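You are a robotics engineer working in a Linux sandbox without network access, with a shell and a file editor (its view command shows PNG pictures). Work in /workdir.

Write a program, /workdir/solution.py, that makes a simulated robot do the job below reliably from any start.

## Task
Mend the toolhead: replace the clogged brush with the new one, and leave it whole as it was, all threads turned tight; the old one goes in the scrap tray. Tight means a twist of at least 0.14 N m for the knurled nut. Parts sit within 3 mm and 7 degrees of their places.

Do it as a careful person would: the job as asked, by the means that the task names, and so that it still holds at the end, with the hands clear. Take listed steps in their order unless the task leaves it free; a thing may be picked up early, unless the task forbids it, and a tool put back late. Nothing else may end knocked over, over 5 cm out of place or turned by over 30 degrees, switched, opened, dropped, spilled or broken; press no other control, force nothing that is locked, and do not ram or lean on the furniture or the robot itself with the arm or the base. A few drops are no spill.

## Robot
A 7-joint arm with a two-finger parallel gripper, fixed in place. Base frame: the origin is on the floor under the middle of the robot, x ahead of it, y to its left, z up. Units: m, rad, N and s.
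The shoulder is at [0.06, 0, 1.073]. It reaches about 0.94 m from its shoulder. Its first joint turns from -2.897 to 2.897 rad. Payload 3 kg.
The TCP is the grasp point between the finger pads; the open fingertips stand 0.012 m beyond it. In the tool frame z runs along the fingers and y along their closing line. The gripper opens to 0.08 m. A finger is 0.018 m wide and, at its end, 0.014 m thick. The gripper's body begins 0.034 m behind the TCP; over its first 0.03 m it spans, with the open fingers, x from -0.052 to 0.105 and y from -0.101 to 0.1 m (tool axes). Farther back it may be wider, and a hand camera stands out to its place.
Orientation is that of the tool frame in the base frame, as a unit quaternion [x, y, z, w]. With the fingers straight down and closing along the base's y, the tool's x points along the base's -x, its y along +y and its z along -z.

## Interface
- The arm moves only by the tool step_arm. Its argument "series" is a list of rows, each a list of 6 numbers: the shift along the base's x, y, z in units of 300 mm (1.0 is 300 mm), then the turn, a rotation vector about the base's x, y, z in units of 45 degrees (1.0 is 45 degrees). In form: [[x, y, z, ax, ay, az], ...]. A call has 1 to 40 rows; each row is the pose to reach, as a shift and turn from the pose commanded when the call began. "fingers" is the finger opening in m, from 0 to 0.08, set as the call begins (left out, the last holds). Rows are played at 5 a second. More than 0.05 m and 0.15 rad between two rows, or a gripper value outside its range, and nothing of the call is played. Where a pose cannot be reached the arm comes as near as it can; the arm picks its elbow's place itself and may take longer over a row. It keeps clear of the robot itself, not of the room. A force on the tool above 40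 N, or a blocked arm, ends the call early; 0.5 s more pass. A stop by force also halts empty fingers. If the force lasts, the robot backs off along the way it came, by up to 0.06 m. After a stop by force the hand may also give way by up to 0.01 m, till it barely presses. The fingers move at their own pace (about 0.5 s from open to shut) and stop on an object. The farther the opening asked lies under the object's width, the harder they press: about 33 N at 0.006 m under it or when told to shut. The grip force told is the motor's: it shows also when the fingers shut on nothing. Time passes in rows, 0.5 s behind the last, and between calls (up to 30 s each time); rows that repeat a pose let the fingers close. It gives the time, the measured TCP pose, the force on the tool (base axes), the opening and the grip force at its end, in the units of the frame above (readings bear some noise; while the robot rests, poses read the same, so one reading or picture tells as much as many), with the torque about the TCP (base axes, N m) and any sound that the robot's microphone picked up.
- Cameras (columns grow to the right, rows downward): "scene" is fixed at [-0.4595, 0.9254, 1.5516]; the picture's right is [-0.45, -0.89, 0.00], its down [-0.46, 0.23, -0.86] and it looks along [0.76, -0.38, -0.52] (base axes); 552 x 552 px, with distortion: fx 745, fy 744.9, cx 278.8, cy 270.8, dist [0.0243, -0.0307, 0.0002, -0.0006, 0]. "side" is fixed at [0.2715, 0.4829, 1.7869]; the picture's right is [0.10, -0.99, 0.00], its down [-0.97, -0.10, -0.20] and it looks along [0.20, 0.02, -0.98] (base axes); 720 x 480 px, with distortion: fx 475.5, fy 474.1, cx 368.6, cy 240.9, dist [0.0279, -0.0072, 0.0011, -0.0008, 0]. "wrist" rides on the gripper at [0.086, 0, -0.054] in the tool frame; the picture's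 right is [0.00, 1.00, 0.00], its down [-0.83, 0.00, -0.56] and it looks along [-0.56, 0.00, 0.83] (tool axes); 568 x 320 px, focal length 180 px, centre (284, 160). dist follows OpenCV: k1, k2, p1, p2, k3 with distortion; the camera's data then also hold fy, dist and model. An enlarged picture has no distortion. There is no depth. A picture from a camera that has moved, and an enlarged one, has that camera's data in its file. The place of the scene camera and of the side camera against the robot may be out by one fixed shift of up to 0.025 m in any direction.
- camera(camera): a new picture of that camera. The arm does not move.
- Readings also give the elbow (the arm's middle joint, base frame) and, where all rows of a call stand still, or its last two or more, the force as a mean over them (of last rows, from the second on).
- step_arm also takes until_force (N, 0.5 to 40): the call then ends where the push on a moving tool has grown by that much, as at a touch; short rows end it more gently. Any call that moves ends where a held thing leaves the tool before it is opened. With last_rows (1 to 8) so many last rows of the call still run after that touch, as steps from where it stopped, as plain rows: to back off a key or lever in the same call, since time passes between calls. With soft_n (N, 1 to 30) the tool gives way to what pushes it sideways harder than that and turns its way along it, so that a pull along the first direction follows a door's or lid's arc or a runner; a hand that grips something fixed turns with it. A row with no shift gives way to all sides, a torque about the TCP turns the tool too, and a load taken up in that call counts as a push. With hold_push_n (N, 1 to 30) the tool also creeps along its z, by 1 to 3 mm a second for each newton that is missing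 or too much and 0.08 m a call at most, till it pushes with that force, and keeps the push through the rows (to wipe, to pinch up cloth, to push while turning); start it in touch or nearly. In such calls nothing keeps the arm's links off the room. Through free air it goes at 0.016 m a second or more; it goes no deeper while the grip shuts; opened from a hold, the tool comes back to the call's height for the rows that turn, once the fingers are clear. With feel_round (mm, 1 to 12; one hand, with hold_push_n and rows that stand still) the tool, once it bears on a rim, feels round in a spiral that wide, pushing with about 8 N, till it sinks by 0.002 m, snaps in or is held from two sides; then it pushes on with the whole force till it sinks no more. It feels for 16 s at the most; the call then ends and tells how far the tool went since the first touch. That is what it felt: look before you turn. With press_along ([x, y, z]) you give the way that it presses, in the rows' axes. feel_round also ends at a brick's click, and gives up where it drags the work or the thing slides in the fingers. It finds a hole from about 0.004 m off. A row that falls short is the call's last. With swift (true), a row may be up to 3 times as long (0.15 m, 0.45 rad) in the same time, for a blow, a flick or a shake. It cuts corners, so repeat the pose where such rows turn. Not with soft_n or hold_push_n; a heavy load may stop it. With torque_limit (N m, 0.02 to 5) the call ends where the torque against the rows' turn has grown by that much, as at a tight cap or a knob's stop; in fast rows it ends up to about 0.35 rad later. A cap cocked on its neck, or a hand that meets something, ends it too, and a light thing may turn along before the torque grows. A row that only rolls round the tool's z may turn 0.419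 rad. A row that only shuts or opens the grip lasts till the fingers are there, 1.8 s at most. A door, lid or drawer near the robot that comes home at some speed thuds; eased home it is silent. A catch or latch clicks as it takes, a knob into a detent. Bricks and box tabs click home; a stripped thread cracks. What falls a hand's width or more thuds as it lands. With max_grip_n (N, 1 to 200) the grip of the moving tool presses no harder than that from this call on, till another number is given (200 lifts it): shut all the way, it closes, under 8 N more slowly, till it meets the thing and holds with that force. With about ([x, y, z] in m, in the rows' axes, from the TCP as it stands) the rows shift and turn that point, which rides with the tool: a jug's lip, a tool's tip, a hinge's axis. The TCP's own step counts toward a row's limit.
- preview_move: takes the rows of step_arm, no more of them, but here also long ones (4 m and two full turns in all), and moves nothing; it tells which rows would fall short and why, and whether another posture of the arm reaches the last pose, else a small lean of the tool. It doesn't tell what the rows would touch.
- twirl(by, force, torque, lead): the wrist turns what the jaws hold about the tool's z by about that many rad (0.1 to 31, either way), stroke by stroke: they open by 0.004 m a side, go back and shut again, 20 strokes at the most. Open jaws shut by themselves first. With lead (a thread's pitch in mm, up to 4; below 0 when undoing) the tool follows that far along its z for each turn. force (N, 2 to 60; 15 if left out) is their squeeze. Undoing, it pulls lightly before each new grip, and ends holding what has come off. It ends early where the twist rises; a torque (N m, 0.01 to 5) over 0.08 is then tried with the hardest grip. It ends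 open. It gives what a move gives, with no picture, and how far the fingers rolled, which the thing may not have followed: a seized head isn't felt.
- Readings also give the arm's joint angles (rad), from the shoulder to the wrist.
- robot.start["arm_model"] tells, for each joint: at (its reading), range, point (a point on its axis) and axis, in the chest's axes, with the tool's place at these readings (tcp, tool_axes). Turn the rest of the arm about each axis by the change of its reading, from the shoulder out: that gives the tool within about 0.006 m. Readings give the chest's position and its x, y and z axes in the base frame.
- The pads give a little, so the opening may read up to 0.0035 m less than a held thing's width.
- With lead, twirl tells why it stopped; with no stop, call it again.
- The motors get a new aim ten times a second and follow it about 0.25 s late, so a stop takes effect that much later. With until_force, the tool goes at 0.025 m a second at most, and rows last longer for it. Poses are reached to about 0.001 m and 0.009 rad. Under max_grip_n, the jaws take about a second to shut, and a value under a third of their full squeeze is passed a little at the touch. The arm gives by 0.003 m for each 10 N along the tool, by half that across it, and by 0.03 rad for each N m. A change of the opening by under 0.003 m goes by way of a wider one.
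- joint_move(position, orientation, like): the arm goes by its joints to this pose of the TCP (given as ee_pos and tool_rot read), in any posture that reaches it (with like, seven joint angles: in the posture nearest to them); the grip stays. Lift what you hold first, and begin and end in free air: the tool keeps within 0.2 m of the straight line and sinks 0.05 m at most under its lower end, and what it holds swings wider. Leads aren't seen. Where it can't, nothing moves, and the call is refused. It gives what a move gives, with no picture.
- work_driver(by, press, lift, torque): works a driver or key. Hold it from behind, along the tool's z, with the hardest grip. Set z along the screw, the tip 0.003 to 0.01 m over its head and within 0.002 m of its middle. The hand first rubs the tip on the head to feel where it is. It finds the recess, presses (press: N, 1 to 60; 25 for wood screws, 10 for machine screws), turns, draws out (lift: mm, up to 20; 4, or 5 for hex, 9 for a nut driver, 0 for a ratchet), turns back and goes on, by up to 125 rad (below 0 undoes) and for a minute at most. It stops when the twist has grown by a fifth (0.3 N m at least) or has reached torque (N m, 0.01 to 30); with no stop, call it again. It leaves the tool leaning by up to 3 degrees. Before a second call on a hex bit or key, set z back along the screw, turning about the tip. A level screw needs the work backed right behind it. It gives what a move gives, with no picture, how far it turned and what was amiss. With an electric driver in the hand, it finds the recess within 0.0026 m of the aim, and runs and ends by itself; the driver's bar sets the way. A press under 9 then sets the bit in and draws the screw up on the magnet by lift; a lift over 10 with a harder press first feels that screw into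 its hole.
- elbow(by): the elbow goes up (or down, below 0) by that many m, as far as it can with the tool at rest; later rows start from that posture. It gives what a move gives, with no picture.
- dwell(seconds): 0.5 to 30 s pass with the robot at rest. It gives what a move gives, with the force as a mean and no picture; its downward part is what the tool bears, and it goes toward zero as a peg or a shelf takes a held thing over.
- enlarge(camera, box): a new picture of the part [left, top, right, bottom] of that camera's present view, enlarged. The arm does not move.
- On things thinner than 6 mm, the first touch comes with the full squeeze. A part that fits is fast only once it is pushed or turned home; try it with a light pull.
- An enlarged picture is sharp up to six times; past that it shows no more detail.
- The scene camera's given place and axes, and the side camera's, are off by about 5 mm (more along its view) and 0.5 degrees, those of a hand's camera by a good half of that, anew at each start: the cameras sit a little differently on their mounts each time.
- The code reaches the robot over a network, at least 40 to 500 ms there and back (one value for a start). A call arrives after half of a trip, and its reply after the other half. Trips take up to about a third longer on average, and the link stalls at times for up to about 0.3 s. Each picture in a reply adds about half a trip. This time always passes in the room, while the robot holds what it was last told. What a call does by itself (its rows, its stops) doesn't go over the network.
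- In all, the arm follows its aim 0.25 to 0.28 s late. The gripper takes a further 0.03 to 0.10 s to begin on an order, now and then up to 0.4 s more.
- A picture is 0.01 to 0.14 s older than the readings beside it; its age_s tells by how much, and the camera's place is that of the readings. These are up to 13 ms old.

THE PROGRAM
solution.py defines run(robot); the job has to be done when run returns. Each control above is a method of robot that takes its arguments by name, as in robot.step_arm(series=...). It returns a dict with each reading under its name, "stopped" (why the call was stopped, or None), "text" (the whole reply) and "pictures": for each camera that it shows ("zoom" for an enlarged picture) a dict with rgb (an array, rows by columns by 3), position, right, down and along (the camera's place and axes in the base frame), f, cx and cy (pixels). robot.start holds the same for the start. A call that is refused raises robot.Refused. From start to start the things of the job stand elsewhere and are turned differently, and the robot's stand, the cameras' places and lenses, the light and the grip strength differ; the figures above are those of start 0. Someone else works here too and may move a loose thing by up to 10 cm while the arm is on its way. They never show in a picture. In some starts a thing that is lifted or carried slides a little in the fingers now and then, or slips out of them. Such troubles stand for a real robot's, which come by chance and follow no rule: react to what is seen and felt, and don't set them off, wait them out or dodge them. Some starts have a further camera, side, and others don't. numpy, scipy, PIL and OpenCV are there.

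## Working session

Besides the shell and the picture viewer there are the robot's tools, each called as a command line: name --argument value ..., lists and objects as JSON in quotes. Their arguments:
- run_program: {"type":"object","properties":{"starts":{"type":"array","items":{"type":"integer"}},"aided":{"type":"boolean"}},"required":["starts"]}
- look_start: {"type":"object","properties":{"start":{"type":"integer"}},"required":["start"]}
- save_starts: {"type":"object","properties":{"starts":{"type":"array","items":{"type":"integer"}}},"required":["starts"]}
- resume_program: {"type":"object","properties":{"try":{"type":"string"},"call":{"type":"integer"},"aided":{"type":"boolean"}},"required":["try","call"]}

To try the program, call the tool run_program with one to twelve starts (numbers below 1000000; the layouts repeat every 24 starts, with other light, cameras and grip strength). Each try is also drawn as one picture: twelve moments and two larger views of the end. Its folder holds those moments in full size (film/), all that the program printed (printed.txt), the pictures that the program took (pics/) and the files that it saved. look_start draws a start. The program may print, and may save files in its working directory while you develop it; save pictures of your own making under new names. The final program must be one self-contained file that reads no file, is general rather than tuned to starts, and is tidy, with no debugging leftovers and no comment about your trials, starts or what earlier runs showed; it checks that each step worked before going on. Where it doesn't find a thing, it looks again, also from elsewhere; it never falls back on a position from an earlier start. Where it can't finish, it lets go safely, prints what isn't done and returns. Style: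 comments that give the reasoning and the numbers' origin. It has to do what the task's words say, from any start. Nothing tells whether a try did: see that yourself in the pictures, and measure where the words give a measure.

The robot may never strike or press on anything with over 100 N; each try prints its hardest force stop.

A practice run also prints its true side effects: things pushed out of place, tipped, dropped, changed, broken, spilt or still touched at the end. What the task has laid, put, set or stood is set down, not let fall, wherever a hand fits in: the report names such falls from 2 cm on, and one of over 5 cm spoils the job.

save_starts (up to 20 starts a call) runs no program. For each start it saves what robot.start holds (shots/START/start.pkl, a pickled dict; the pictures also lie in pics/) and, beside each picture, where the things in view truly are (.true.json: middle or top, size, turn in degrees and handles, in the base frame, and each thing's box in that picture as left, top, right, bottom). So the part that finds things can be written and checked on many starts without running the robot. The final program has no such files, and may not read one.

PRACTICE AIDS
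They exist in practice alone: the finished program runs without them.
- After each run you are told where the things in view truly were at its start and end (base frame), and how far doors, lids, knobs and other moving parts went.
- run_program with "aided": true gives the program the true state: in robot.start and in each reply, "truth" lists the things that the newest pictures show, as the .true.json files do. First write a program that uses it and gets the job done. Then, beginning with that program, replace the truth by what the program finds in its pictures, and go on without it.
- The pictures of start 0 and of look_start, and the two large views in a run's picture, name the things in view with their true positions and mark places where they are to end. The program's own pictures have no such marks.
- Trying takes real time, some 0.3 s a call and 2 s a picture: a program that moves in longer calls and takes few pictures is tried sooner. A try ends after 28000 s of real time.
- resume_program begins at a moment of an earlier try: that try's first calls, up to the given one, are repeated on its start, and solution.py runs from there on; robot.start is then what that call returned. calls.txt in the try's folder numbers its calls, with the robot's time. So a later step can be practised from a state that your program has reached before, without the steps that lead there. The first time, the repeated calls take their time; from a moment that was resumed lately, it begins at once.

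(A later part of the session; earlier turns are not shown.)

```bash
cd /workdir && cat src/shapes.py; ls runs/036_start112 runs/036_start112/film runs/036_start112/pics | head -80
```

```text
# ---------------------------------------------------------------------------------------------
# The things of the job. Sizes in mm, as measured on the parts; z = 0 is each one's foot.
# ---------------------------------------------------------------------------------------------

# The dock's plate and pocket, and the toolhead's black cube where it leaves the pocket.
DOCK = [box(55, 36.1, 0, 3, lines="t"), box(32, 32.1, 3, 25, lines="t"), box(22.5, 22.5, 25, 54, lines="b"),
        rod(19, 54, 62, lines=""), rod(11.7, 62, 78, lines="")]
# The cap is clear, so its inner rims show too.
CAP = [rod(22, 0, 106.8, solid=False), cone(22, 19.7, 106.8, 108.8, solid=False, lines="t"),
       circle(20, 104.8), circle(19.6, 0)]
NUT = [rod(16.2, 0, 43.2, bore=6.5), circle(5.9, 43), circle(6.7, 44), circle(12.5, 0)]
# The rubber buffer and the brass sleeve are alike but for their colour.
RING = [rod(10.5, 0, 11.7, bore=5.2), circle(5.2, 0.2), circle(5.2, 11.5)]
# The brushes have the same handle and collar; on the old one dried paint thickens the ferrule and the bristles.
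HANDLE = [cone(1.6, 3.5, 0, 48, lines="bs"), rod(9.4, 48, 58), rod(4.1, 58, 73, lines="s"),
          cone(4.1, 3.5, 73, 87, lines="st")]
NEW_BRUSH = HANDLE + [rod(3.45, 87, 99, lines="st"), cone(3.4, 2.8, 99, 108.5, lines="st"),
                      cone(2.8, 3.3, 108.5, 112.5, lines="s"), cone(3.3, 2.6, 112.5, 118, lines="s"),
                      cone(2.6, 0.8, 118, 123, lines="s")]
OLD_BRUSH = HANDLE + [rod(3.7, 87, 109, lines="s"), cone(3.7, 4.2, 109, 113, lines="s"),
                      cone(4.2, 3.3, 113, 119, lines="s"), cone(3.3, 1.2, 119, 123, lines="s")]
BRUSH_LENGTH = 124 * MM
BLOCK = [box(65, 25, 0, 52)]
# The tray is 30 high, but its rim is rounded.
TRAY = [box(90, 55, 0, 28.3, solid=False, lines="t")]

# In the order in which lost things are searched for: what may carry or hide another comes first.
SHAPES = {"dock": DOCK, "block": BLOCK, "tray": TRAY, "cap": CAP, "nut": NUT, "old brush": OLD_BRUSH,
          "new brush": NEW_BRUSH, "sleeve": RING, "buffer": RING}
OBLONG = ("dock", "tray", "block")
RINGS = ["buffer", "sleeve"]      # from the bottom up
BRUSHES = ("old brush", "new brush")

# Height of each part's foot over the table in the whole toolhead.
SEAT = {"old brush": 30 * MM, "new brush": 30 * MM, "buffer": 88 * MM, "sleeve": 100 * MM, "nut": 72 * MM,
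        "cap": 54 * MM}
RING_SEATS = (58 * MM, 70 * MM)   # the feet of the two rings, along a brush
THREAD = 5.5 * MM                 # the nut's travel: 3.5 turns of 1.5 mm
BLOCK_HOLE = 35 * MM              # each of the block's two holes, from its middle
BLOCK_SEAT = 4 * MM               # the foot of a brush that stands in the block
FLOORS = {"tray": 4 * MM, "block": 52 * MM, "dock": 3 * MM}      # where a part may come to lie, over the table

# A fit counts if over half of the outline lies on edges; the rest may be lost in shadow or against a like colour.
SURE = 0.52


def top_of(shape):
    return max(piece.z1 for piece in shape)


def middle_of(shape, pose):
    return pose.out(top_of(shape) / 2 * UP)


def is_level(pose):
    """Whether a part lies, or leans far, rather than stands on either end."""
    return abs(pose.axis[2]) < 0.9


def direction_of(pose):
    """The way in which the top of a part that lies points."""
    return np.arctan2(pose.axis[1], pose.axis[0])


def flipped(shape, pose):
    """The pose with foot and top exchanged."""
    return pose * Pose(top_of(shape) * UP, turn("x", np.pi))


def lying(name, direction, prop=0.0):
    """The pose of a part on its side, its middle over the origin and its top toward that direction.

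    prop is how far its top (below 0: its foot) is raised by leaning on something, in rad.
    """
    shape = SHAPES[name]
    # A brush rests on its collar and its tip.
    R = turn("z", direction) @ turn("y", np.pi / 2 - (prop or (-0.11 if name in BRUSHES else 0.0)))
    half = top_of(shape) / 2
    return Pose(max(*(piece.a for piece in shape), half * abs(prop)) * UP - half * R[:, 2], R)


def resting(name, any_way):
    """The poses in which a thing can rest on the floor at the origin: upright only, or any way."""
    if name in OBLONG:
        return [standing(0, 0, 0, yaw) for yaw in np.radians(np.arange(0, 180, 7.5))]
    if name in BRUSHES:      # flat, or with one end on the tray's rim
        return [lying(name, d, prop) for d in np.radians(np.arange(0, 360, 5)) for prop in (0, 0.27, -0.27)]
    poses = [standing(0, 0, 0)] + [standing(0, 0, 12 * MM)] * (name == "sleeve")      # that one on the buffer
    # End for end the round parts look nearly alike; a closer look settles that later.
    return poses + [lying(name, d) for d in np.radians(np.arange(0, 180, 10)) if any_way]


def ramp(value, none, full):
    return np.clip((value - none) / (full - none), 0, 1)


def colour(rgb, name):
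    """How much each pixel has this colour (0 to 1). Ratios of channels hardly change with the light.

    As (green against red, green against blue) the table is about (0.23, 0), metal and the cap (0, 0),
    wood (-0.1, 0.15), the tray (-0.48, 0.05), the buffer (-0.47, 0.17), brass (-0.13, 0.4), the nut (0.4, -0.33),
    a brush's handle (-0.2, 0) and the dried paint (0.36, 0.24).
    """
    if name.startswith("not "):
        return 1 - colour(rgb, name[4:])
    r, g, b = np.moveaxis(rgb + 4, -1, 0)
    green, yellow = (g - r) / (g + r), (g - b) / (g + b)
    # Each test ramps from a value that rules the colour out to one that is sure.
    tests = {"table": [(green, 0.05, 0.11), (yellow, -0.2, -0.14)],
             "metal": [(np.abs(green), 0.09, 0.05), (yellow, 0.09, 0.05)],
             "pale": [(green, 0.2, 0.13), (green, -0.2, -0.1), (np.abs(yellow), 0.1, 0.06)],
             "wood": [(green, -0.35, -0.27), (yellow - green, 0.04, 0.12), (yellow, 0.02, 0.07)],
             "brass": [(green, -0.34, -0.26), (green, 0.2, 0.12), (yellow, 0.16, 0.24)],
             "red": [(green, -0.15, -0.3)],
             "blue": [(yellow, -0.1, -0.2)],
             "maroon": [(green, 0.0, -0.1), (yellow, 0.13, 0.08)],
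             "paint": [(green, 0.14, 0.24), (yellow, 0.08, 0.15)]}
    return np.prod([ramp(*test) for test in tests[name]], axis=0)


def spread_over(xs, ys, zs):
    return np.array([[x, y, z] for x in xs for y in ys for z in zs], float) * MM


# Each thing's colours, and points on and beside it that show them.
LOOKS = {"dock": {"metal": spread_over((-48, -38, 38, 48), (-28, 0, 28), (3,))},
         "tray": {"red": spread_over((-75, -25, 25, 75), (-40, 0, 40), (28,))},
         "block": {"wood": spread_over((-55, -18, 0, 18, 55), (-17, 17), (52,))},
         "nut": {"blue": spread_over((-8, 8), (-8, 8), (8, 22, 36))},
         "cap": {"pale": spread_over((-9, 9), (-9, 9), (15, 55, 95))},
         "buffer": {"red": spread_over((-5, 5), (-5, 5), (6,)), "not red": spread_over((0,), (-22, 22), (-8, 6, 20))},
         "sleeve": {"brass": spread_over((-5, 5), (-5, 5), (6,))},
         "old brush": {"paint": spread_over((0,), (0,), (102, 108, 114)),
                       "not table": spread_over((0,), (0,), (30, 42, 65, 78))},
         "new brush": {"maroon": spread_over((0,), (0,), (30, 42, 53)), "metal": spread_over((0,), (0,), (92, 103)),
                       "not maroon": spread_over((0,), (-11, 11), (15, 35))}}


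def search(views, name, poses, spots, grain=4 * MM, others=()):
    """Looks for a thing in any of the poses, moved to any of the spots.

    Gives the pose of each separate find, the best first.
    """
    shape = SHAPES[name]
    masks = [view.uncovered([]) for view in views]
    paints = {tint: [colour(view.rgb, tint) * mask for view, mask in zip(views, masks)] for tint in LOOKS[name]}
    plain = np.array([~hidden(spots + middle_of(shape, poses[0]), view.camera.p, others) for view in views])

    def shares(images, pose, marks, k):
        """For each picture and each of the spots k, the images' mean over the marks."""
        points = spots[k, None] + pose.out(marks)
        return plain[:, k] * [(view.sample(image, uv) * view.inside(uv)).mean(-1)
                              for view, image in zip(views, images) for uv in [view.project(points)]]

    finds = []
    for pose in poses:
        k, worst = np.arange(len(spots)), np.ones(len(spots))
        for tint, marks in LOOKS[name].items():
            if len(k):
                # What is not wholly in one picture at least counts for less: a corner tells too little.
                seen = shares(masks, pose, marks, k)
                worst = np.minimum(worst, shares(paints[tint], pose, marks, k).sum(0) / np.maximum(seen.sum(0), 1.3))
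                k, seen, worst = k[worst > 0.45], seen[:, worst > 0.45], worst[worst > 0.45]
        # The outline depends on the line of sight, so it is made anew for each 6 cm tile.
        tiles = np.floor(spots[k, :2] / 0.06) @ [1, 1000]
        for tile in (tiles == number for number in np.unique(tiles)):
            near = spots[k[tile]]
            centre = near.mean(0)
            edges = np.vstack([scan(view, shape, [pose.moved(centre)], near - centre, grain, others) for view in views])
            # A find in several pictures counts for more than a find in one.
            score = worst[tile] * (edges * seen[:, tile]).sum(0) / (seen[:, tile].sum(0) + 0.5)
            finds.append((score.max(), pose.moved(near[score.argmax()])))
    separate = []
    for score, pose in sorted(finds, key=lambda find: -find[0]):
        # A small or half hidden thing shows half of its colours and half of its edges, which scores a quarter.
        middle = middle_of(shape, pose)
        if score > 0.2 and all(np.linalg.norm(middle - middle_of(shape, other)) > 0.03 for other in separate):
            separate.append(pose)
    return separate


def fit_resting(views, shape, pose, within, others=(), loose=False):
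    """The exact pose of a thing that rests within that distance of pose. Gives that and the support.

    Its height and lean are taken as known, unless loose; then it takes pictures from two sides.
    """
    middle = middle_of(shape, pose)

    def placed(x):
        R = cv2.Rodrigues(np.array(x[3:], float))[0]
        return Pose(middle + x[:3] + R @ (pose.p - middle), R @ pose.R)

    grain = max(within / 8, 0.7 * MM)
    shifts = np.vstack([grid(within, grain) + z * UP for z in (np.arange(-6, 6.1, 2) * MM if loose else [0])])
    # A step of turn moves the thing's ends by about 1.5 mm.
    step = max(1.5 * MM / np.linalg.norm(np.vstack(rims(shape, pose)) - middle, axis=1).max(), 0.02)
    turnable = shape[0].kind == "box" or is_level(pose)
    yaws = step * np.arange(-5, 6) if turnable else [0]
    trials = [placed([0, 0, 0, 0, 0, yaw]) for yaw in yaws]
    scores = sum(scan(view, shape, trials, shifts, grain, others) for view in views)
    i, j = np.unravel_index(scores.argmax(), scores.shape)
    rise, lean = (3 * MM, 0.08) if loose else (0.05 * MM, 1e-6)
    x, fit = refine(views, lambda x: (shape, placed(x), None), [*shifts[j], 0, 0, yaws[i]],
                    [3 * MM, 3 * MM, rise, lean, lean, 0.05 if turnable else 1e-6], others)
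    return placed(x), fit


def ring_colour(views, name, pose, others):
    """The share of a ring's face and side, as far as they show, that has its colour."""
    ring = RING[0]
    points = pose.out(np.vstack([ring.rim(z * MM, r * MM) for z, r in ((0, 8), (4, 10.5), (8, 10.5), (11.7, 8))]))
    shares = []
    for view in views:
        shown = points[~hidden(points, view.camera.p, [(RING, pose), view.hand, *others])]
        if len(shown):
            shares.append(view.sample(colour(view.rgb, next(iter(LOOKS[name]))), view.project(shown)[None]).ravel())
    # Seen from straight above, the lower ring does not show at all.
    return np.concatenate(shares).mean() if sum(map(len, shares)) > 15 else 1.0


def paleness(views, pose, others):
    """How much more the cap's colour shows within its outline than 2 to 8 mm round it (0 to 1)."""
    contrasts = []
    for view in views:
        shown, pale = view.uncovered(others), colour(view.rgb, "pale")
        inside = shown * (1 - view.uncovered([(CAP, pose)]))
        away = ndimage.distance_transform_edt(inside == 0) / view.scale(pose.p)
        around = shown * (away > 2 * MM) * (away < 8 * MM)
        contrasts.append((pale * inside).sum() / (inside.sum() + 1) - (pale * around).sum() / (around.sum() + 1))
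    return max(np.mean(contrasts), 0)


def fit_held(view, shape, held):
    """How a part lies in the fingers, given how it last lay (tool frame). Gives that and the support.

    The pads fix it across their closing line; it can only slide along them and swing between them.
    """
    def placed(x):
        return Pose(x[:3], cv2.Rodrigues(np.array([x[4], x[3], 0.0]))[0]) * held

    steps = np.arange(-12, 12.1) * MM
    shifts = np.array([[x, 0, z] for x in steps for z in steps])
    swings = np.arange(-0.4, 0.41, 0.025)
    scores = scan(view, shape, [view.tool * placed([0, 0, 0, s, 0]) for s in swings], shifts @ view.tool.R.T, MM)
    # Of two like fits the nearer one is likelier.
    scores *= 1 - 0.7 * np.abs(swings)[:, None] - 8 * np.linalg.norm(shifts, axis=1)
    i, j = np.unravel_index(scores.argmax(), scores.shape)
    stayed, slid = (refine([view], lambda x: (shape, view.tool * placed(x), None), start,
                           [MM, 0.7 * MM, MM, 0.02, 0.007], reaches=(1.6 * MM, 1.2 * MM, 0.8 * MM, 0.5 * MM))
                    for start in (np.zeros(5), [*shifts[j], swings[i], 0]))
    # From one side a slide with a swing can look like neither, so it has to explain clearly more of the outline.
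    x, fit = slid if 1 - slid[1] < 0.72 * (1 - stayed[1]) else stayed
    return placed(x), fit


def calibrate(views, dock):
    """The dock's pose and the wrist camera's mount error, from views of the dock from all round.

    A mount error turns with the hand and the dock does not, so the two can be told apart.
    """
    shape = DOCK + raised([rod(22.5, 0, 109, lines="")], SEAT["cap"] / MM)

    def alone(view, rise):
        pose, _ = fit_resting([view], shape, dock.moved(rise * UP), 20 * MM)
        return refine([view], lambda x: (shape, standing(*x), None), [*pose.p, pose.yaw], [5 * MM] * 3 + [0.05])

    def model(x):
        return shape, standing(*x[:4]), x[4:]

    # The height that the wide pictures gave can be centimetres off, and one fit draws in from about 1 cm.
    rises = np.arange(-3, 4) * 0.012
    fits = [max((alone(view, rise) for rise in rises), key=lambda found: found[1]) for view in views]
    good = {view: x for view, (x, fit) in zip(views, fits) if fit > 0.7}
    if len(good) < 4:
        return dock, np.zeros(6), 0.0
    pairs = [match(view, shape, standing(*x), MM) for view, x in good.items()]
    # The camera sits about 3 mm and 0.3 degrees off its given place.
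    start = np.r_[np.median(list(good.values()), axis=0), np.zeros(6)]
    spread = np.r_[[0.02] * 3, 0.1, [4 * MM] * 3, [0.007] * 3]
    x, fit = refine(good, model, solve(good, pairs, model, start, start, spread), spread)
    return standing(*x[:4]), x[4:], fit


class Table:
    """A map of the table from wide pictures: its height, where it is bare, and where something tall stands."""

    CELL = 5 * MM

    def __init__(self, views, shoulder):
        self.views, self.foot = views, shoulder[:2]
        line = np.arange(-1.2, 1.2, self.CELL)
        self.corner = self.foot - 1.2
        self.xy = np.dstack(np.meshgrid(line, line, indexing="ij")) + self.foot
        # Only at the table's true height do the pictures, laid flat, agree on where it shows.
        levels = np.arange(shoulder[2] - 0.5, shoulder[2] - 0.2, 0.01)
        self.z = max(levels, key=self.agreement)
        self.update([])

    def laid_flat(self, z, bodies=(), step=1):
        """For each picture and cell: whether the cell is in plain view, and whether it shows bare table."""
        xy = self.xy[::step, ::step]
        points = np.dstack([xy, np.full(xy.shape[:2], z)])
        seen, bare = [], []
        for view in self.views:
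            uv = view.project(points)
            clear = cv2.erode(view.uncovered(bodies), np.ones((5, 5)))
            seen.append(view.inside(uv) & (view.camera.into(points)[..., 2] > 0.05) & (view.sample(clear, uv) > 0.5))
            bare.append(seen[-1] & (view.sample(colour(view.rgb, "table"), uv) > 0.5))
        return np.array(seen), np.array(bare)

    def agreement(self, z):
        seen, bare = self.laid_flat(z, step=2)
        shared = (seen.sum(0) > 1) & bare.any(0)
        return (bare.sum(0) == seen.sum(0))[shared].sum() / (shared.sum() + 100)

    def update(self, bodies):
        """Redraws the map, given the things that are known."""
        def hull(cells):
            corners = cv2.convexHull(np.array(cells, np.int32)[:, ::-1])
            return cv2.fillConvexPoly(np.zeros(self.xy.shape[:2], np.uint8), corners, 1) > 0

        in_frame, bare = self.laid_flat(self.z)
        seen = self.laid_flat(self.z, bodies)[0]
        # Closing bridges flecks of paint on the table; opening cuts off bluish print on other things.
        bare = ndimage.binary_opening(ndimage.binary_closing(bare.any(0), iterations=1), iterations=3)
        labels, count = ndimage.label(bare)
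        if count == 0:
            raise Trouble("the table is not in view")
        self.bare = labels == np.bincount(labels[bare]).argmax()
        cells = np.argwhere(self.bare)
        self.top = hull(cells)
        # Between the robot and the table is free air. All else that is not explained counts as tall.
        air = hull([*cells, (self.foot - self.corner) / self.CELL]) & ~self.top
        explained = self.bare | ndimage.binary_dilation(air, iterations=4) | (in_frame.any(0) & ~seen.any(0))
        tall = ndimage.binary_opening(~explained, iterations=3)
        distance = ndimage.distance_transform_edt
        self.to_tall = (distance(~tall) - distance(tall)) * self.CELL
        self.to_clutter = distance(self.bare) * self.CELL
        self.to_edge = distance(self.top) * self.CELL

    def at(self, layer, points):
        cells = np.round((np.asarray(points)[..., :2] - self.corner) / self.CELL).astype(int).clip(0, len(layer) - 1)
        return layer[cells[..., 0], cells[..., 1]]

    def spots(self, where):
        return np.c_[self.xy[where], np.full(where.sum(), self.z)]
runs/036_start112:
calls.txt
film
film.png
log.pkl
log.txt
pics
printed.txt
sheet0.jpg
sheet1.jpg
sheet2.jpg
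sheet3.jpg
sheet4.jpg
sheet5.jpg
sheet6.jpg
solution.py

runs/036_start112/film:
00_0s.png
01_79s.png
02_106s.png
03_161s.png
04_234s.png
05_337s.png
06_426s.png
07_594s.png
08_829s.png
09_1081s.png
10_1200s.png
11_1342s.png

runs/036_start112/pics:
000_scene.json
000_scene.png
000_side.json
000_side.png
000_wrist.json
000_wrist.png
003_wrist.json
003_wrist.png
006_wrist.json
006_wrist.png
008_wrist.json
008_wrist.png
011_zoom.json
011_zoom.png
013_zoom.json
013_zoom.png
016_zoom.json
016_zoom.png
018_zoom.json
018_zoom.png
021_zoom.json
021_zoom.png
023_zoom.json
023_zoom.png
024_wrist.json
024_wrist.png
027_wrist.json
027_wrist.png
028_zoom.json
028_zoom.png
055_wrist.json
055_wrist.png
056_zoom.json
056_zoom.png
061_zoom.json
061_zoom.png
068_zoom.json
068_zoom.png
072_wrist.json
072_wrist.png
073_zoom.json
073_zoom.png
152_wrist.json
152_wrist.png
153_zoom.json
153_zoom.png
160_zoom.json
160_zoom.png
```

```bash
cd /workdir && sed -n 295,363p src/scene.py; cat src/hooks.py; sed -n 155,200p runs/036_start112/calls.txt | cut -c1-200; ls runs/036_start112/pics | grep png | tr '\n' ' '
```

```text
            view.camera = view.given.varied(error)
        for name in ("tray", "block"):
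            rough = standing(*self.places[name].p[:2], table.z, self.places[name].yaw)
            self.places[name] = fit_resting(table.views, SHAPES[name], rough, 20 * MM)[0]
        for name in ("cap", "nut", *RINGS, "old brush"):
            self.places[name] = self.seat(name)
        self.places["new brush"] = max(self.holes(), key=lambda hole: sum(
            scan(view, NEW_BRUSH[1:], [hole], grid(3 * MM, MM), MM).max() for view in table.views))
        table.update(self.bodies())

    def holes(self):
        """The poses of a brush that stands in either hole of the block."""
        return [Pose(self.places["block"].out([side * BLOCK_HOLE, 0, BLOCK_SEAT])) for side in (1, -1)]

    def glance(self, view):
        """Checks the loose things that stand in view, since someone may have moved them. Tells whether one has."""
        moved = False
        for name in ("block", "tray", "cap", "nut"):
            old = self.places.get(name)
            if old is None or old.axis[2] < 0.9 or old.p[2] > self.table.z + 3 * MM:
                continue
            shape, others = SHAPES[name], self.in_hand() + self.bodies([name])
            before = support([view], shape, old, others)
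            if before > 0.85:
                continue
            spots = old.p + grid(0.13, 4 * MM)
            spots = spots[self.table.at(self.table.to_edge, spots) > 0]
            for pose in search([view], name, resting(name, False), spots)[:1]:
                pose, fit = fit_resting([view], shape, pose, 6 * MM, others)
                # A shift of up to 4 pixels may be the camera's own error.
                shifted = np.linalg.norm(pose.p - old.p) * view.scale(pose.p) > 4
                if fit > max(before + 0.15, SURE) and (shifted or before < 0.3):
                    self.relocate(name, pose)
                    moved |= shifted
        return moved

    def close_view(self, shape, pose, margin):
        points = np.vstack(rims(shape, pose))
        return self.arm.view(np.vstack([points + d for d in margin * np.vstack([np.eye(3), -np.eye(3)])]))

    def accept(self, parts, views, pose, fit):
        """Notes the pose of a stack if it fits the pictures, in outline and where need be in colour."""
        poses = {name: pose * Pose(height * UP) for name, height in parts.items()}
        others = self.in_hand() + self.bodies(parts)
        if "cap" in parts:      # its edges are faint, so its colour has a say
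            fit += 0.3 * paleness(views, pose, others)
        others.append((self.shape_of(parts), pose))
        # Brass is shiny, and as little as a third of it may show its own colour.
        colours = [ring_colour(views, name, poses[name], others) for name in RINGS if name in parts]
        good = fit > SURE and min(colours, default=1) > 0.22
        for name in poses if good else ():
            self.relocate(name, poses[name])
        return good

    def measure(self, name, within=6 * MM):
        """Measures a thing and its riders in an enlarged picture from where the hand is. Tells if it is there."""
        pose = self.places[name]
        parts = {name: 0.0} if is_level(pose) else self.riders(name)
        shape, others = self.shape_of(parts), self.in_hand() + self.bodies(parts)
        views = [self.close_view(shape, pose, 1.5 * within)]
        return self.accept(parts, views, *fit_resting(views, shape, pose, within, others))

    def require(self, name, within=6 * MM):
        """Measures a thing that has to be there. One that turns out to be farther off is measured once more."""
        if not (self.measure(name, within) or self.measure(name, 3 * within) and self.measure(name, within)):
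            self.lose(*self.riders(name))
            raise Trouble(f"the {name} is not where it should be")

    def two_views(self, name, guess):


# ======================= DEV HOOKS =======================
import pickle, time, traceback, sys, os
np.set_printoptions(precision=4, suppress=True, linewidth=220)
LOG = []; SHEET = []; TRUTH = {}; LAST = {}; STATE = {'step': None, 'count': {}}
NAMES = {'cap':'storage cap','nut':'knurled nut','old brush':'clogged brush','new brush':'new brush','block':'brush block','tray':'scrap tray','dock':'toolhead body','buffer':'rubber buffer','sleeve':'brass sleeve'}
class Spy:
    def __init__(s, robot): s._r = robot; s.start = robot.start; s.Refused = robot.Refused; s.n = 0; s.t = 0; s.drop = None; s.pos = None
    def __getattr__(s, name):
        f = getattr(s._r, name)
        def g(**k):
            if s.drop and name == 'step_arm' and s.pos is not None:
                hit = [i for i, row in enumerate(k['series']) if s.drop({'ee_pos': s.pos + .3 * np.array(row[:3])})]
                if hit: k['series'] = k['series'][:hit[0] + 1]
            r = f(**k); s.n += 1; s.t = r.get('t', s.t); s.pos = np.array(r['ee_pos']) if 'ee_pos' in r else s.pos
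            if name == 'elbow': print('   #%d elbow' % s.n, r.get('elbow'), r.get('joint angles'), r.get('stopped'))
            for t in r.get('truth') or []:
                if 'centre' in t or t['name'] not in TRUTH or 'centre' not in TRUTH[t['name']]: TRUTH[t['name']] = t
            st = r.get('stopped'); extra = {q: r[q] for q in r if q in ('heard', 'fingers rolled', 'strokes') or q.startswith('out of')}
            if st or extra or name in ('twirl', 'dwell'):
                print('   #%d %s p=%s w=%.4f/%s F=%s' % (s.n, name, r.get('ee_pos'), r.get('grip_width', 0), r.get('grip_force'), r.get('mean force', r.get('ft_force'))), (st or '').replace('the force on the tool changed by as much as was asked', 'TOUCH').split('; the commanded')[0][:150], extra or '')
            if s.drop and name == 'step_arm' and s.drop(r):
                s.drop = None; print('   #%d INJECTED DROP at' % s.n, r['ee_pos'])
                s._r.step_arm(series=[[0] * 6] * 3, fingers=min(r['grip_width'] + .012, .08)); s.n += 1
                r = s._r.step_arm(series=[[0] * 6] * 3, fingers=0); s.n += 1; r['stopped'] = 'the held thing left the tool'
            return r
        return g
_vinit = View.__init__
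def _vi(s, picture, opening, error):
    _vinit(s, picture, opening, error); s.src = ({k: picture[k] for k in ('rgb', 'position', 'right', 'down', 'along', 'f', 'cx', 'cy')}, opening); s.no = SPY.n
View.__init__ = _vi
def _draw(view, shape, pose, tag, others=()):
    im = np.clip(view.rgb, 0, 255).astype('u1').copy()
    if pose is not None:
        for p in outline(view, shape, pose, others)[2]: cv2.circle(im, tuple(np.round(p * 16).astype(int)), 8, (255, 255, 0), -1, cv2.LINE_AA, 4)
    cv2.putText(im, '%d %s' % (view.no, tag), (3, 16), 0, .55, (255, 255, 255), 1, cv2.LINE_AA); SHEET.append(im)
def _terr(name, pose):
    t = TRUTH.get(NAMES[name])
    if not t or 'centre' not in t: return ''
    mid = {'dock': .043}.get(name, top_of(SHAPES[name]) / 2)
    return 'err %s tilt %.0f/%s' % (((pose.out([0, 0, mid]) - t['centre']) * 1e3).round(1), np.degrees(np.arccos(np.clip(pose.axis[2], -1, 1))), t.get('tilt'))
_fh, _rc = fit_held, ring_colour
def fit_held(view, shape, held):
    r = _fh(view, shape, held); LAST['held'] = (view, shape, held, r); return r
def ring_colour(*a):
    r = _rc(*a); LAST.setdefault('rc', []).append(r); return r
def _pk(o):
    if isinstance(o, View): return ('view', o.src[0], o.src[1], o.camera.p, o.camera.R, o.no)
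    if isinstance(o, Pose): return ('pose', o.p, o.R)
    if isinstance(o, Piece): return ('piece', o.__dict__)
    if isinstance(o, (list, tuple)): return [_pk(x) for x in o]
    if isinstance(o, dict): return {k: _pk(v) for k, v in o.items()}
    return o
def _wrap(cls, name, after):
    f = getattr(cls, name)
    def g(s, *a, **k):
        r = f(s, *a, **k); after(s, r, *a, **k); return r
    g.__name__ = name; setattr(cls, name, g)
_accept = Scene.accept
def accept(s, parts, views, P, sup):
    name = next(iter(parts)); old = s.places[name]; LAST['rc'] = []; others = s.in_hand() + s.bodies(parts)
    r = _accept(s, parts, views, P, sup)
    print('  #%d %s %s %s sup %.2f %s d=%s' % (SPY.n, 'measure' if len(views) == 1 else 'locate', name, 'ok' if r else 'NO', sup, np.round(LAST['rc'], 2) if LAST['rc'] else '', ((P.p - old.p) * 1e3).round(1)), _terr(name, P))
    for v in views: _draw(v, s.shape_of(parts), P, '%s %.2f' % (name, sup), others)
    LOG.append(('measure', name, _pk((views, old, P, sup, others, parts)), dict(TRUTH))); return r
Scene.accept = accept
def _a_held(s, r):
    view, shape, held, (P, sup) = LAST['held']
    sw = lambda h: np.arctan2(h.axis[0], -h.axis[2])
    print('  #%d held %s sup %.2f dfoot=%s swing %.3f side %.3f' % (SPY.n, s.name, sup, ((P.p - held.p) * 1e3).round(1), sw(P) - sw(held), P.axis[1]), _terr(s.name, view.tool * P))
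    _draw(view, shape, view.tool * P, 'held %s %.2f' % (s.name, sup)); LOG.append(('held', s.name, _pk(LAST['held']), dict(TRUTH)))
_view = Arm.view
def _v(s, points=None):
    v = _view(s, points); LAST['view'] = v; return v
Arm.view = _v
def _a_glance(s, r, view):
    errs = {n: _terr(n, p) for n, p in s.places.items() if n in ('block', 'tray', 'cap', 'nut')}
    off = {n: e for n, e in errs.items() if e and np.abs(np.array(e[5:e.index(']')].split(), float)[:2]).max() > 5}
    if r or off: print('  #%d glance moved=%s' % (SPY.n, r), off)
    LOG.append(('glance', None, _pk((view, s.places, s.in_hand())), dict(TRUTH)))
def _a_floor(s, r, name, views, around, radius, grain):
    print('  #%d on_floor %s r=%.3f' % (SPY.n, name, radius), [(middle_of(SHAPES[name], p).round(3).tolist(), _terr(name, p)) for p in r[:4]])
    for v in views[-2:]: _draw(v, SHAPES[name], r[0] if r else None, 'floor ' + name)
    LOG.append(('floor', name, _pk((views, s.places, s.lost, around, radius, grain)), dict(TRUTH)))
def _a_posts(s, r, name, views):
    print('  #%d on_posts %s' % (SPY.n, name), [(middle_of(SHAPES[name], p).round(3).tolist(), _terr(name, p)) for p in r[:4]])
    LOG.append(('posts', name, _pk((views, s.places, s.lost)), dict(TRUTH)))
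def _a_approach(s, r, *a): print('  #%d at %s yaw %.0f (rel %.0f) tilt %.0f slack %.3f' % (SPY.n, r[:3], np.degrees(r[3]), np.degrees(r[3] - s.arm.bearing(r)), np.degrees(r[4]), s.arm.slack(r)))
def _a_lower(s, r, foot, *a, **k): print('  #%d lowered %s off' % (SPY.n, s.name), (((s.arm.pose * s.held).p - foot) * 1e3).round(1))
def _a_shut(s, r, name, *a): print('  #%d shut %s w %.4f' % (SPY.n, list(s.load), s.arm.opening), s.held.p, s.held.axis.round(2))
def _a_head(s, r): print('  error', (s.arm.error * 1e3).round(1), {n: (p.p.round(4), _terr(n, p)) for n, p in s.places.items() if n in ('dock', 'tray', 'block', 'new brush')}); LOG.append(('table', None, _pk((s.table.views, s.table.z, s.arm.shoulder, s.places)), dict(TRUTH)))
_best = Scene.best
def best(s, stances, *a):
    r = _best(s, stances, *a)
    if r[1] is not None and r[0] > 1 and len(stances) > 2: print('     best cost %.1f' % r[0], r[1])
    return r
Scene.best = best
for _n, _f in (('measure_held', _a_held), ('glance', _a_glance), ('on_floor', _a_floor), ('on_posts', _a_posts), ('approach', _a_approach), ('lower', _a_lower), ('shut', _a_shut), ('measure_toolhead', _a_head)): _wrap(Job, _n, _f)
_next = Job.next_step
def next_step(s):
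    step = _next(s)
    label = 'end' if step is None else step.func.__name__ + ' ' + step.args[0] if isinstance(step, partial) else step.__name__ + (' ' + s.name if s.load and step.__name__ in ('park', 'lay_handy') else '')
    print('== %s call %d t %.0f real %.0f cpu %.0f' % (label, SPY.n, SPY.t, time.time() - T0, time.process_time()), 'lost %s' % s.lost if s.lost else '')
    STATE['count'][label] = STATE['count'].get(label, 0) + 1; STATE.setdefault('steps', []).append(label)
    SPY.drop = None
    for lab, nth, cond in PLAN:
        if lab == label and nth == STATE['count'][label]: SPY.drop = partial(cond, s, s.arm.pose.p.copy())
    return step
Job.next_step = next_step
def moved(d):       # drop once the hand has gone that far sideways with its load
    return lambda s, p0, r: bool(s.load) and np.hypot(*(np.array(r['ee_pos']) - p0)[:2]) > d
def lifted(d):      # drop once the load is that high over where it was gripped
    def f(s, p0, r):
        if not s.load: return False
        return r['ee_pos'][2] - LAST.setdefault(('z', id(f)), s.arm.pose.p[2]) > d
    return f
def at_once(s, p0, r): return bool(s.load)
PLANS = {108: [('park cap', 1, moved(.12))], 109: [('nut_on', 1, moved(.04))], 110: [('rings_on', 1, moved(.06))], 111: [('cap_on', 1, moved(.1))],
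         112: [('brush_in', 1, moved(.08))], 113: [('take nut', 1, lifted(.05))], 114: [('take cap', 1, lifted(.05))], 115: [('take buffer', 1, lifted(.07))],
         116: [('take old brush', 1, lifted(.07))], 117: [('take new brush', 1, lifted(.07))], 118: [('nut_off', 1, lifted(.06))], 119: [('cap_off', 1, lifted(.09))]}
FORCE = {}
_plan_grip = Handling.plan_grip
def plan_grip(s, name):
    pose, skew = s.places[name], FORCE.get(STATE['key'])
    if skew and is_level(pose) and STATE['count'].get('take ' + name, 0) <= STATE.setdefault('forced', STATE['count'].get('take ' + name, 0)):
        r = first_easy(s.lying_grip(name, pose, tilt, [skew, -skew, np.pi + skew, np.pi - skew], s.together(name)) for tilt in ((0.8, 0.5, 0) if STATE['key'] % 2 else (0, .5)))
        print('     forced askew', r)
        if r is not None: return r
    return _plan_grip(s, name)
Handling.plan_grip = plan_grip
PLAN = []
_work = Job.work
def work(s):
    try: _work(s)
    except Exception:
        traceback.print_exc(file=sys.stdout); raise
Job.work = work
_run = run
def run(robot):
    global SPY, T0, PLAN
    SPY = Spy(robot); T0 = time.time()
    out = sys.stdout; sys.stdout = open('log.txt', 'w', buffering=1); last = 'END'
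    key = int(os.getcwd().split('start')[-1].split('_')[0]); PLAN = PLANS.get(key, []); STATE['key'] = key
    print('key', key, PLAN and [p[:2] for p in PLAN])
    try: _run(SPY)
    except Exception as e:
        traceback.print_exc(file=sys.stdout); last = 'EXC %r' % e
        try:
            print('FAILED at call', SPY.n); SPY.dwell(seconds=2)
            for c in ('wrist', 'scene'): SPY.camera(camera=c)
        except Exception: pass
    print('truth', {n: (t.get('centre'), t.get('tilt')) for n, t in TRUTH.items()}); print('real', time.time() - T0)
    sys.stdout.close(); sys.stdout = out
    print(last[:200], '|', ' | '.join(l.strip()[:90] for l in open('log.txt') if l.startswith(('Trouble', 'Stopping', 'Not done', 'The toolhead')))[:700])
    pickle.dump(LOG, open('log.pkl', 'wb'))
    if SHEET:
        SHEET.extend([SHEET[0] * 0] * (-len(SHEET) % 4))
        for j in range(0, len(SHEET), 16):
            cv2.imwrite('sheet%d.jpg' % (j // 16), np.vstack([np.hstack(SHEET[i:i + 4]) for i in range(j, min(j + 16, len(SHEET)), 4)])[:, :, ::-1])
155 342.1 s step_arm
156 342.9 s step_arm
157 343.7 s step_arm
158 344.5 s step_arm
159 345.7 s step_arm
160 347.2 s step_arm
161 348.8 s step_arm
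162 350.3 s step_arm
163 351.9 s step_arm
164 356.1 s step_arm
165 356.2 s camera
166 356.9 s enlarge
167 357.1 s enlarge
168 360.2 s step_arm
169 362.4 s step_arm
170 362.5 s enlarge
171 364.3 s step_arm
172 365.2 s step_arm
173 366.1 s step_arm
174 367.0 s step_arm
175 367.9 s step_arm
176 368.7 s step_arm
177 369.6 s step_arm
178 370.5 s step_arm
179 371.4 s step_arm
180 372.3 s step_arm
181 373.2 s step_arm
182 374.5 s step_arm
183 375.6 s step_arm
184 376.8 s step_arm
185 380.2 s step_arm
186 386.1 s step_arm
187 386.9 s step_arm
188 387.0 s enlarge
189 388.4 s step_arm
190 390.0 s step_arm
191 391.2 s step_arm
192 392.3 s elbow
193 394.0 s step_arm
194 394.1 s camera
195 400.0 s step_arm
196 400.8 s step_arm
197 400.9 s camera
198 407.2 s step_arm
199 407.9 s step_arm
200 408.0 s enlarge
000_scene.png 000_side.png 000_wrist.png 003_wrist.png 006_wrist.png 008_wrist.png 011_zoom.png 013_zoom.png 016_zoom.png 018_zoom.png 021_zoom.png 023_zoom.png 024_wrist.png 027_wrist.png 028_zoom.png 055_wrist.png 056_zoom.png 061_zoom.png 068_zoom.png 072_wrist.png 073_zoom.png 152_wrist.png 153_zoom.png 160_zoom.png 170_zoom.png 172_wrist.png 173_zoom.png 194_wrist.png 195_zoom.png 196_zoom.png 199_zoom.png 218_zoom.png 224_wrist.png 228_wrist.png 231_zoom.png 234_zoom.png 236_wrist.png 240_wrist.png 242_zoom.png 244_zoom.png 246_zoom.png 249_zoom.png 252_wrist.png 253_zoom.png 273_zoom.png 276_wrist.png 277_zoom.png 278_zoom.png 293_zoom.png 297_wrist.png 298_zoom.png 299_zoom.png 303_wrist.png 306_wrist.png 308_zoom.png 310_zoom.png 314_wrist.png 317_wrist.png 320_zoom.png 322_zoom.png 325_wrist.png 328_wrist.png 331_zoom.png 333_zoom.png 335_zoom.png 338_zoom.png 341_wrist.png 342_zoom.png 343_zoom.png 348_wrist.png 351_wrist.png 355_zoom.png 357_zoom.png 359_wrist.png 362_wrist.png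 365_zoom.png 369_zoom.png 372_wrist.png 374_wrist.png 376_zoom.png 378_zoom.png 380_zoom.png 383_zoom.png 388_wrist.png 389_zoom.png 419_wrist.png 421_wrist.png 424_zoom.png 426_zoom.png 430_wrist.png 433_wrist.png 435_zoom.png 437_zoom.png 440_wrist.png 443_wrist.png 446_zoom.png 449_zoom.png 452_zoom.png 455_zoom.png 459_wrist.png 462_wrist.png 465_zoom.png 467_zoom.png 470_zoom.png 472_zoom.png 474_zoom.png 476_zoom.png 479_wrist.png 480_zoom.png 505_wrist.png 506_zoom.png 526_wrist.png 527_zoom.png 549_wrist.png 550_zoom.png 570_wrist.png 571_zoom.png 599_wrist.png 600_zoom.png 630_wrist.png 631_zoom.png 639_zoom.png 647_zoom.png 653_wrist.png 657_wrist.png 660_zoom.png 663_zoom.png 666_wrist.png 668_wrist.png 671_zoom.png 673_zoom.png 677_wrist.png 679_wrist.png 684_wrist.png 687_wrist.png 690_wrist.png 693_wrist.png 696_zoom.png 698_zoom.png 701_wrist.png 704_wrist.png 706_zoom.png 710_zoom.png 
```

View /workdir/runs/036_start112/sheet1.jpg

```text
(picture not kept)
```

View /workdir/runs/036_start112/sheet0.jpg

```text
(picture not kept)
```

```bash
cd /workdir && cat dev.py; grep -h "held buffer" runs/03[3-6]_*/log.txt | cut -c1-120 | awk 'NR%2==1' | head -60; grep -h "shut \['buffer" runs/03[3-6]_*/log.txt | cut -c1-100 | head -50
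```

```text
import pickle,sys,numpy as np,cv2,json
sys.path.insert(0,'/workdir/src')
from vision import *
np.set_printoptions(precision=4, suppress=True, linewidth=200)
def data(s): return pickle.load(open(f'/workdir/runs/017_start{s}/data.pkl','rb'))
def loadpic(path):
    j=json.load(open(path[:-4]+'.json')); j['rgb']=cv2.imread(path)[:,:,::-1].copy(); return j
def draw(view,items,k=2,others=(),crop=None):
    im=cv2.resize(np.clip(view.rgb,0,255).astype('u1'),None,fx=k,fy=k,interpolation=cv2.INTER_CUBIC)
    for n,(shape,pose) in enumerate(items):
        _,_,uv,_,_=outline(view,shape,pose,others)
        for p in uv: cv2.circle(im,tuple(np.round(((p+.5)*k-.5)*16).astype(int)),14,[(255,255,0),(255,0,255),(0,255,0),(0,255,255)][n%4],-1,cv2.LINE_AA,4)
    return im
def sheet(ims,cols,out='/tmp/v/a.png'):
    h=max(i.shape[0] for i in ims); w=max(i.shape[1] for i in ims)
    M=np.zeros((h*((len(ims)+cols-1)//cols),w*cols,3),'u1')
    for n,i in enumerate(ims): M[n//cols*h:n//cols*h+i.shape[0],n%cols*w:n%cols*w+i.shape[1]]=i
    cv2.imwrite(out,M[:,:,::-1])
exec(open('/workdir/src/shapes.py').read())
def unpk(o):
    if isinstance(o,tuple) and o and isinstance(o[0],str):
        if o[0]=='view':
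            v=View(o[1],o[2],np.zeros(6)); v.camera=Pose(o[3],o[4]); v.no=o[5]; return v
        if o[0]=='pose': return Pose(o[1],o[2])
        if o[0]=='piece': p=rod(1,0,1); p.__dict__.update(o[1]); return p
    if isinstance(o,list): return [unpk(x) for x in o]
    if isinstance(o,dict): return {k:unpk(v) for k,v in o.items()}
    return o
def log(run): return pickle.load(open(f'/workdir/runs/{run}/log.pkl','rb'))
  #165 held buffer sup 0.97 dfoot=[ 0.7  0.3 -0.1] swing 0.028 side -0.002 
  #168 held buffer sup 0.96 dfoot=[ 0.7  0.3 -1. ] swing 0.020 side 0.001 
  #176 held buffer sup 0.98 dfoot=[ 0.7  0.2 -1.5] swing 0.019 side -0.003 
  #173 held buffer sup 0.99 dfoot=[ 0.9 -0.3 -1.4] swing 0.028 side -0.003 
  #177 held buffer sup 0.95 dfoot=[ 0.4  0.1 -0.3] swing 0.005 side 0.003 
  #169 held buffer sup 0.98 dfoot=[-0.6  0.1  0.1] swing 0.023 side 0.000 
  #222 held buffer sup 0.98 dfoot=[-0.2  0.  -0.9] swing 0.063 side 0.001 
  #171 held buffer sup 0.96 dfoot=[-0.  -0.1 -1. ] swing 0.029 side -0.002 
  #153 held buffer sup 0.98 dfoot=[ 0.5 -0.  -0.8] swing 0.030 side -0.000 
  #160 held buffer sup 0.98 dfoot=[ 0.1  0.1 -0.4] swing 0.022 side 0.002 
  #166 held buffer sup 0.96 dfoot=[ 0.4  0.3 -1.5] swing 0.037 side 0.002 
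  #162 held buffer sup 0.96 dfoot=[ 0.1 -0.1 -0. ] swing 0.032 side 0.001 
  #160 held buffer sup 0.91 dfoot=[-2.1  0.1  1.1] swing 0.012 side 0.000 
  #157 held buffer sup 0.99 dfoot=[ 0.4  0.1 -0.5] swing 0.035 side 0.000 
  #162 held buffer sup 0.96 dfoot=[ 0.5  0.3 -0.9] swing 0.012 side 0.001 
  #180 held buffer sup 0.97 dfoot=[ 0.2 -0.  -0.2] swing 0.025 side 0.001 
  #167 held buffer sup 0.99 dfoot=[ 1.6  0.  -1.3] swing 0.024 side 0.002 
  #178 held buffer sup 0.97 dfoot=[ 0.9 -0.2 -0.6] swing 0.034 side 0.000 
  #176 held buffer sup 0.98 dfoot=[-0.9 -0.2 -0.9] swing 0.027 side 0.003 
  #165 held buffer sup 0.96 dfoot=[-0.7 -0.2 -2.1] swing 0.045 side 0.002 
  #171 held buffer sup 0.99 dfoot=[ 1.   0.2 -0.5] swing 0.029 side -0.001 
  #174 held buffer sup 0.96 dfoot=[-1.8 -0.6 -0.8] swing 0.026 side 0.001 
  #182 held buffer sup 0.98 dfoot=[ 0.9 -0.2 -0.6] swing 0.002 side -0.001 
  #175 held buffer sup 0.99 dfoot=[ 1.1  0.2 -1.6] swing 0.030 side 0.000 
  #171 held buffer sup 0.96 dfoot=[ 1.4 -0.1  0.7] swing 0.000 side 0.000 err [-1.4 -0.2  0. ] tilt 0/0
  #163 held buffer sup 0.97 dfoot=[ 0.1 -0.5  0. ] swing 0.025 side 0.001 err [-1.5 -0.1 -1. ] tilt 2/1
  #171 held buffer sup 0.92 dfoot=[-0.4  0.1 -0.4] swing 0.011 side -0.001 err [-1.6  0.1 -2. ] tilt 1/1
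  #167 held buffer sup 0.84 dfoot=[-4.5 -0.1  3.4] swing 0.007 side -0.000 err [-233.4  113.4   91.2] tilt 1/0
  #160 held buffer sup 0.97 dfoot=[ 0.9  0.3 -2. ] swing 0.021 side -0.003 err [ 0.1  0.1 -0.3] tilt 1/0
  #167 held buffer sup 0.97 dfoot=[ 0.5  0.3 -0.9] swing 0.029 side -0.003 err [-0.1  0.3  0.8] tilt 2/0
  #208 held buffer sup 0.95 dfoot=[ 0.2 -0.1 -1.5] swing 0.050 side 0.002 err [-0.   0.3  1. ] tilt 3/2
  #158 held buffer sup 0.98 dfoot=[ 0.  -0.3  0. ] swing 0.026 side -0.002 err [-0.6  0.1 -0.5] tilt 1/0
  #159 held buffer sup 0.96 dfoot=[-0.5  0.   0.2] swing 0.004 side -0.003 err [-0.4 -0.2 -1. ] tilt 1/1
  #193 held buffer sup 0.98 dfoot=[ 0.6  0.3 -1.2] swing 0.022 side -0.004 err [-0.5  0.5  0.8] tilt 1/0
  #186 held buffer sup 0.99 dfoot=[-0.4 -0.6 -0.2] swing 0.017 side -0.002 err [-1.3 -0.  -0.7] tilt 1/0
  #154 shut ['buffer', 'sleeve'] w 0.0201 [-0.0091 -0.      0.0073] [ 0.77  0.   -0.64]
  #159 shut ['buffer', 'sleeve'] w 0.0206 [-0.0095  0.      0.0077] [ 0.76  0.   -0.64]
  #167 shut ['buffer', 'sleeve'] w 0.0206 [-0.0092 -0.      0.0082] [ 0.77  0.   -0.64]
  #164 shut ['buffer', 'sleeve'] w 0.0203 [-0.0101 -0.      0.0081] [ 0.76  0.   -0.64]
  #168 shut ['buffer', 'sleeve'] w 0.0203 [-0.0093 -0.      0.008 ] [ 0.76  0.   -0.64]
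  #161 shut ['buffer', 'sleeve'] w 0.0200 [-0.0086 -0.      0.0077] [ 0.77  0.   -0.64]
  #166 shut ['buffer', 'sleeve'] w 0.0201 [-0.0093 -0.      0.0076] [ 0.76  0.   -0.64]
  #213 shut ['buffer', 'sleeve'] w 0.0204 [-0.0088 -0.      0.0084] [ 0.73  0.   -0.68]
  #160 shut ['buffer', 'sleeve'] w 0.0201 [-0.0093 -0.      0.0079] [ 0.77  0.   -0.64]
  #144 shut ['buffer', 'sleeve'] w 0.0200 [-0.0093  0.      0.0081] [ 0.76  0.   -0.65]
  #151 shut ['buffer', 'sleeve'] w 0.0200 [-0.0088 -0.      0.0079] [ 0.77  0.   -0.64]
  #154 shut ['buffer', 'sleeve'] w 0.0203 [-0.009  0.     0.008] [ 0.77  0.   -0.64]
  #154 shut ['buffer', 'sleeve'] w 0.0201 [-0.0093 -0.      0.0077] [ 0.76  0.   -0.64]
  #152 shut ['buffer', 'sleeve'] w 0.0201 [-0.0092  0.      0.0082] [ 0.77  0.   -0.64]
  #149 shut ['buffer', 'sleeve'] w 0.0201 [-0.0095  0.      0.0079] [ 0.77  0.   -0.64]
  #154 shut ['buffer', 'sleeve'] w 0.0204 [-0.0091 -0.      0.0076] [ 0.76  0.   -0.64]
  #168 shut ['buffer', 'sleeve'] w 0.0203 [-0.0092 -0.      0.0074] [ 0.77  0.   -0.64]
  #159 shut ['buffer', 'sleeve'] w 0.0205 [-0.01   -0.      0.0077] [ 0.76  0.   -0.65]
  #169 shut ['buffer', 'sleeve'] w 0.0201 [-0.0093 -0.      0.008 ] [ 0.76  0.   -0.65]
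  #167 shut ['buffer', 'sleeve'] w 0.0202 [-0.0092  0.      0.0079] [ 0.77  0.   -0.64]
  #156 shut ['buffer', 'sleeve'] w 0.0202 [-0.0097  0.      0.0079] [ 0.77  0.   -0.64]
  #162 shut ['buffer', 'sleeve'] w 0.0203 [-0.0096  0.      0.0079] [ 0.76  0.   -0.64]
  #166 shut ['buffer', 'sleeve'] w 0.0203 [-0.009  -0.      0.0068] [ 0.77  0.   -0.64]
  #174 shut ['buffer', 'sleeve'] w 0.0205 [-0.0085 -0.      0.0078] [ 0.76  0.   -0.65]
  #167 shut ['buffer', 'sleeve'] w 0.0203 [-0.0096  0.      0.0079] [ 0.77  0.   -0.64]
  #161 shut ['buffer', 'sleeve'] w 0.0199 [-0.0095  0.      0.0079] [ 0.76  0.   -0.65]
  #153 shut ['buffer', 'sleeve'] w 0.0202 [-0.0093  0.      0.0086] [ 0.76  0.   -0.65]
  #148 shut ['buffer', 'sleeve'] w 0.0201 [-0.0093  0.      0.0079] [ 0.77  0.   -0.64]
  #163 shut ['buffer', 'sleeve'] w 0.0201 [-0.0086  0.      0.0078] [ 0.77  0.   -0.64]
  #159 shut ['buffer', 'sleeve'] w 0.0200 [-0.0096  0.      0.0085] [ 0.76  0.   -0.65]
  #151 shut ['buffer', 'sleeve'] w 0.0199 [-0.0089  0.      0.0082] [ 0.77  0.   -0.64]
  #158 shut ['buffer', 'sleeve'] w 0.0206 [-0.0089 -0.      0.0084] [ 0.76  0.   -0.65]
  #151 shut ['buffer', 'sleeve'] w 0.0202 [-0.0092  0.      0.0076] [ 0.76  0.   -0.65]
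  #197 shut ['buffer', 'sleeve'] w 0.0200 [-0.0089 -0.      0.0079] [ 0.75  0.   -0.66]
  #149 shut ['buffer', 'sleeve'] w 0.0202 [-0.009  -0.      0.0079] [ 0.77  0.   -0.64]
  #150 shut ['buffer', 'sleeve'] w 0.0205 [-0.009  0.     0.008] [ 0.76  0.   -0.64]
  #182 shut ['buffer', 'sleeve'] w 0.0201 [-0.0088 -0.      0.0078] [ 0.76  0.   -0.65]
  #174 shut ['buffer', 'sleeve'] w 0.0200 [-0.0094  0.      0.0075] [ 0.76  0.   -0.65]
```

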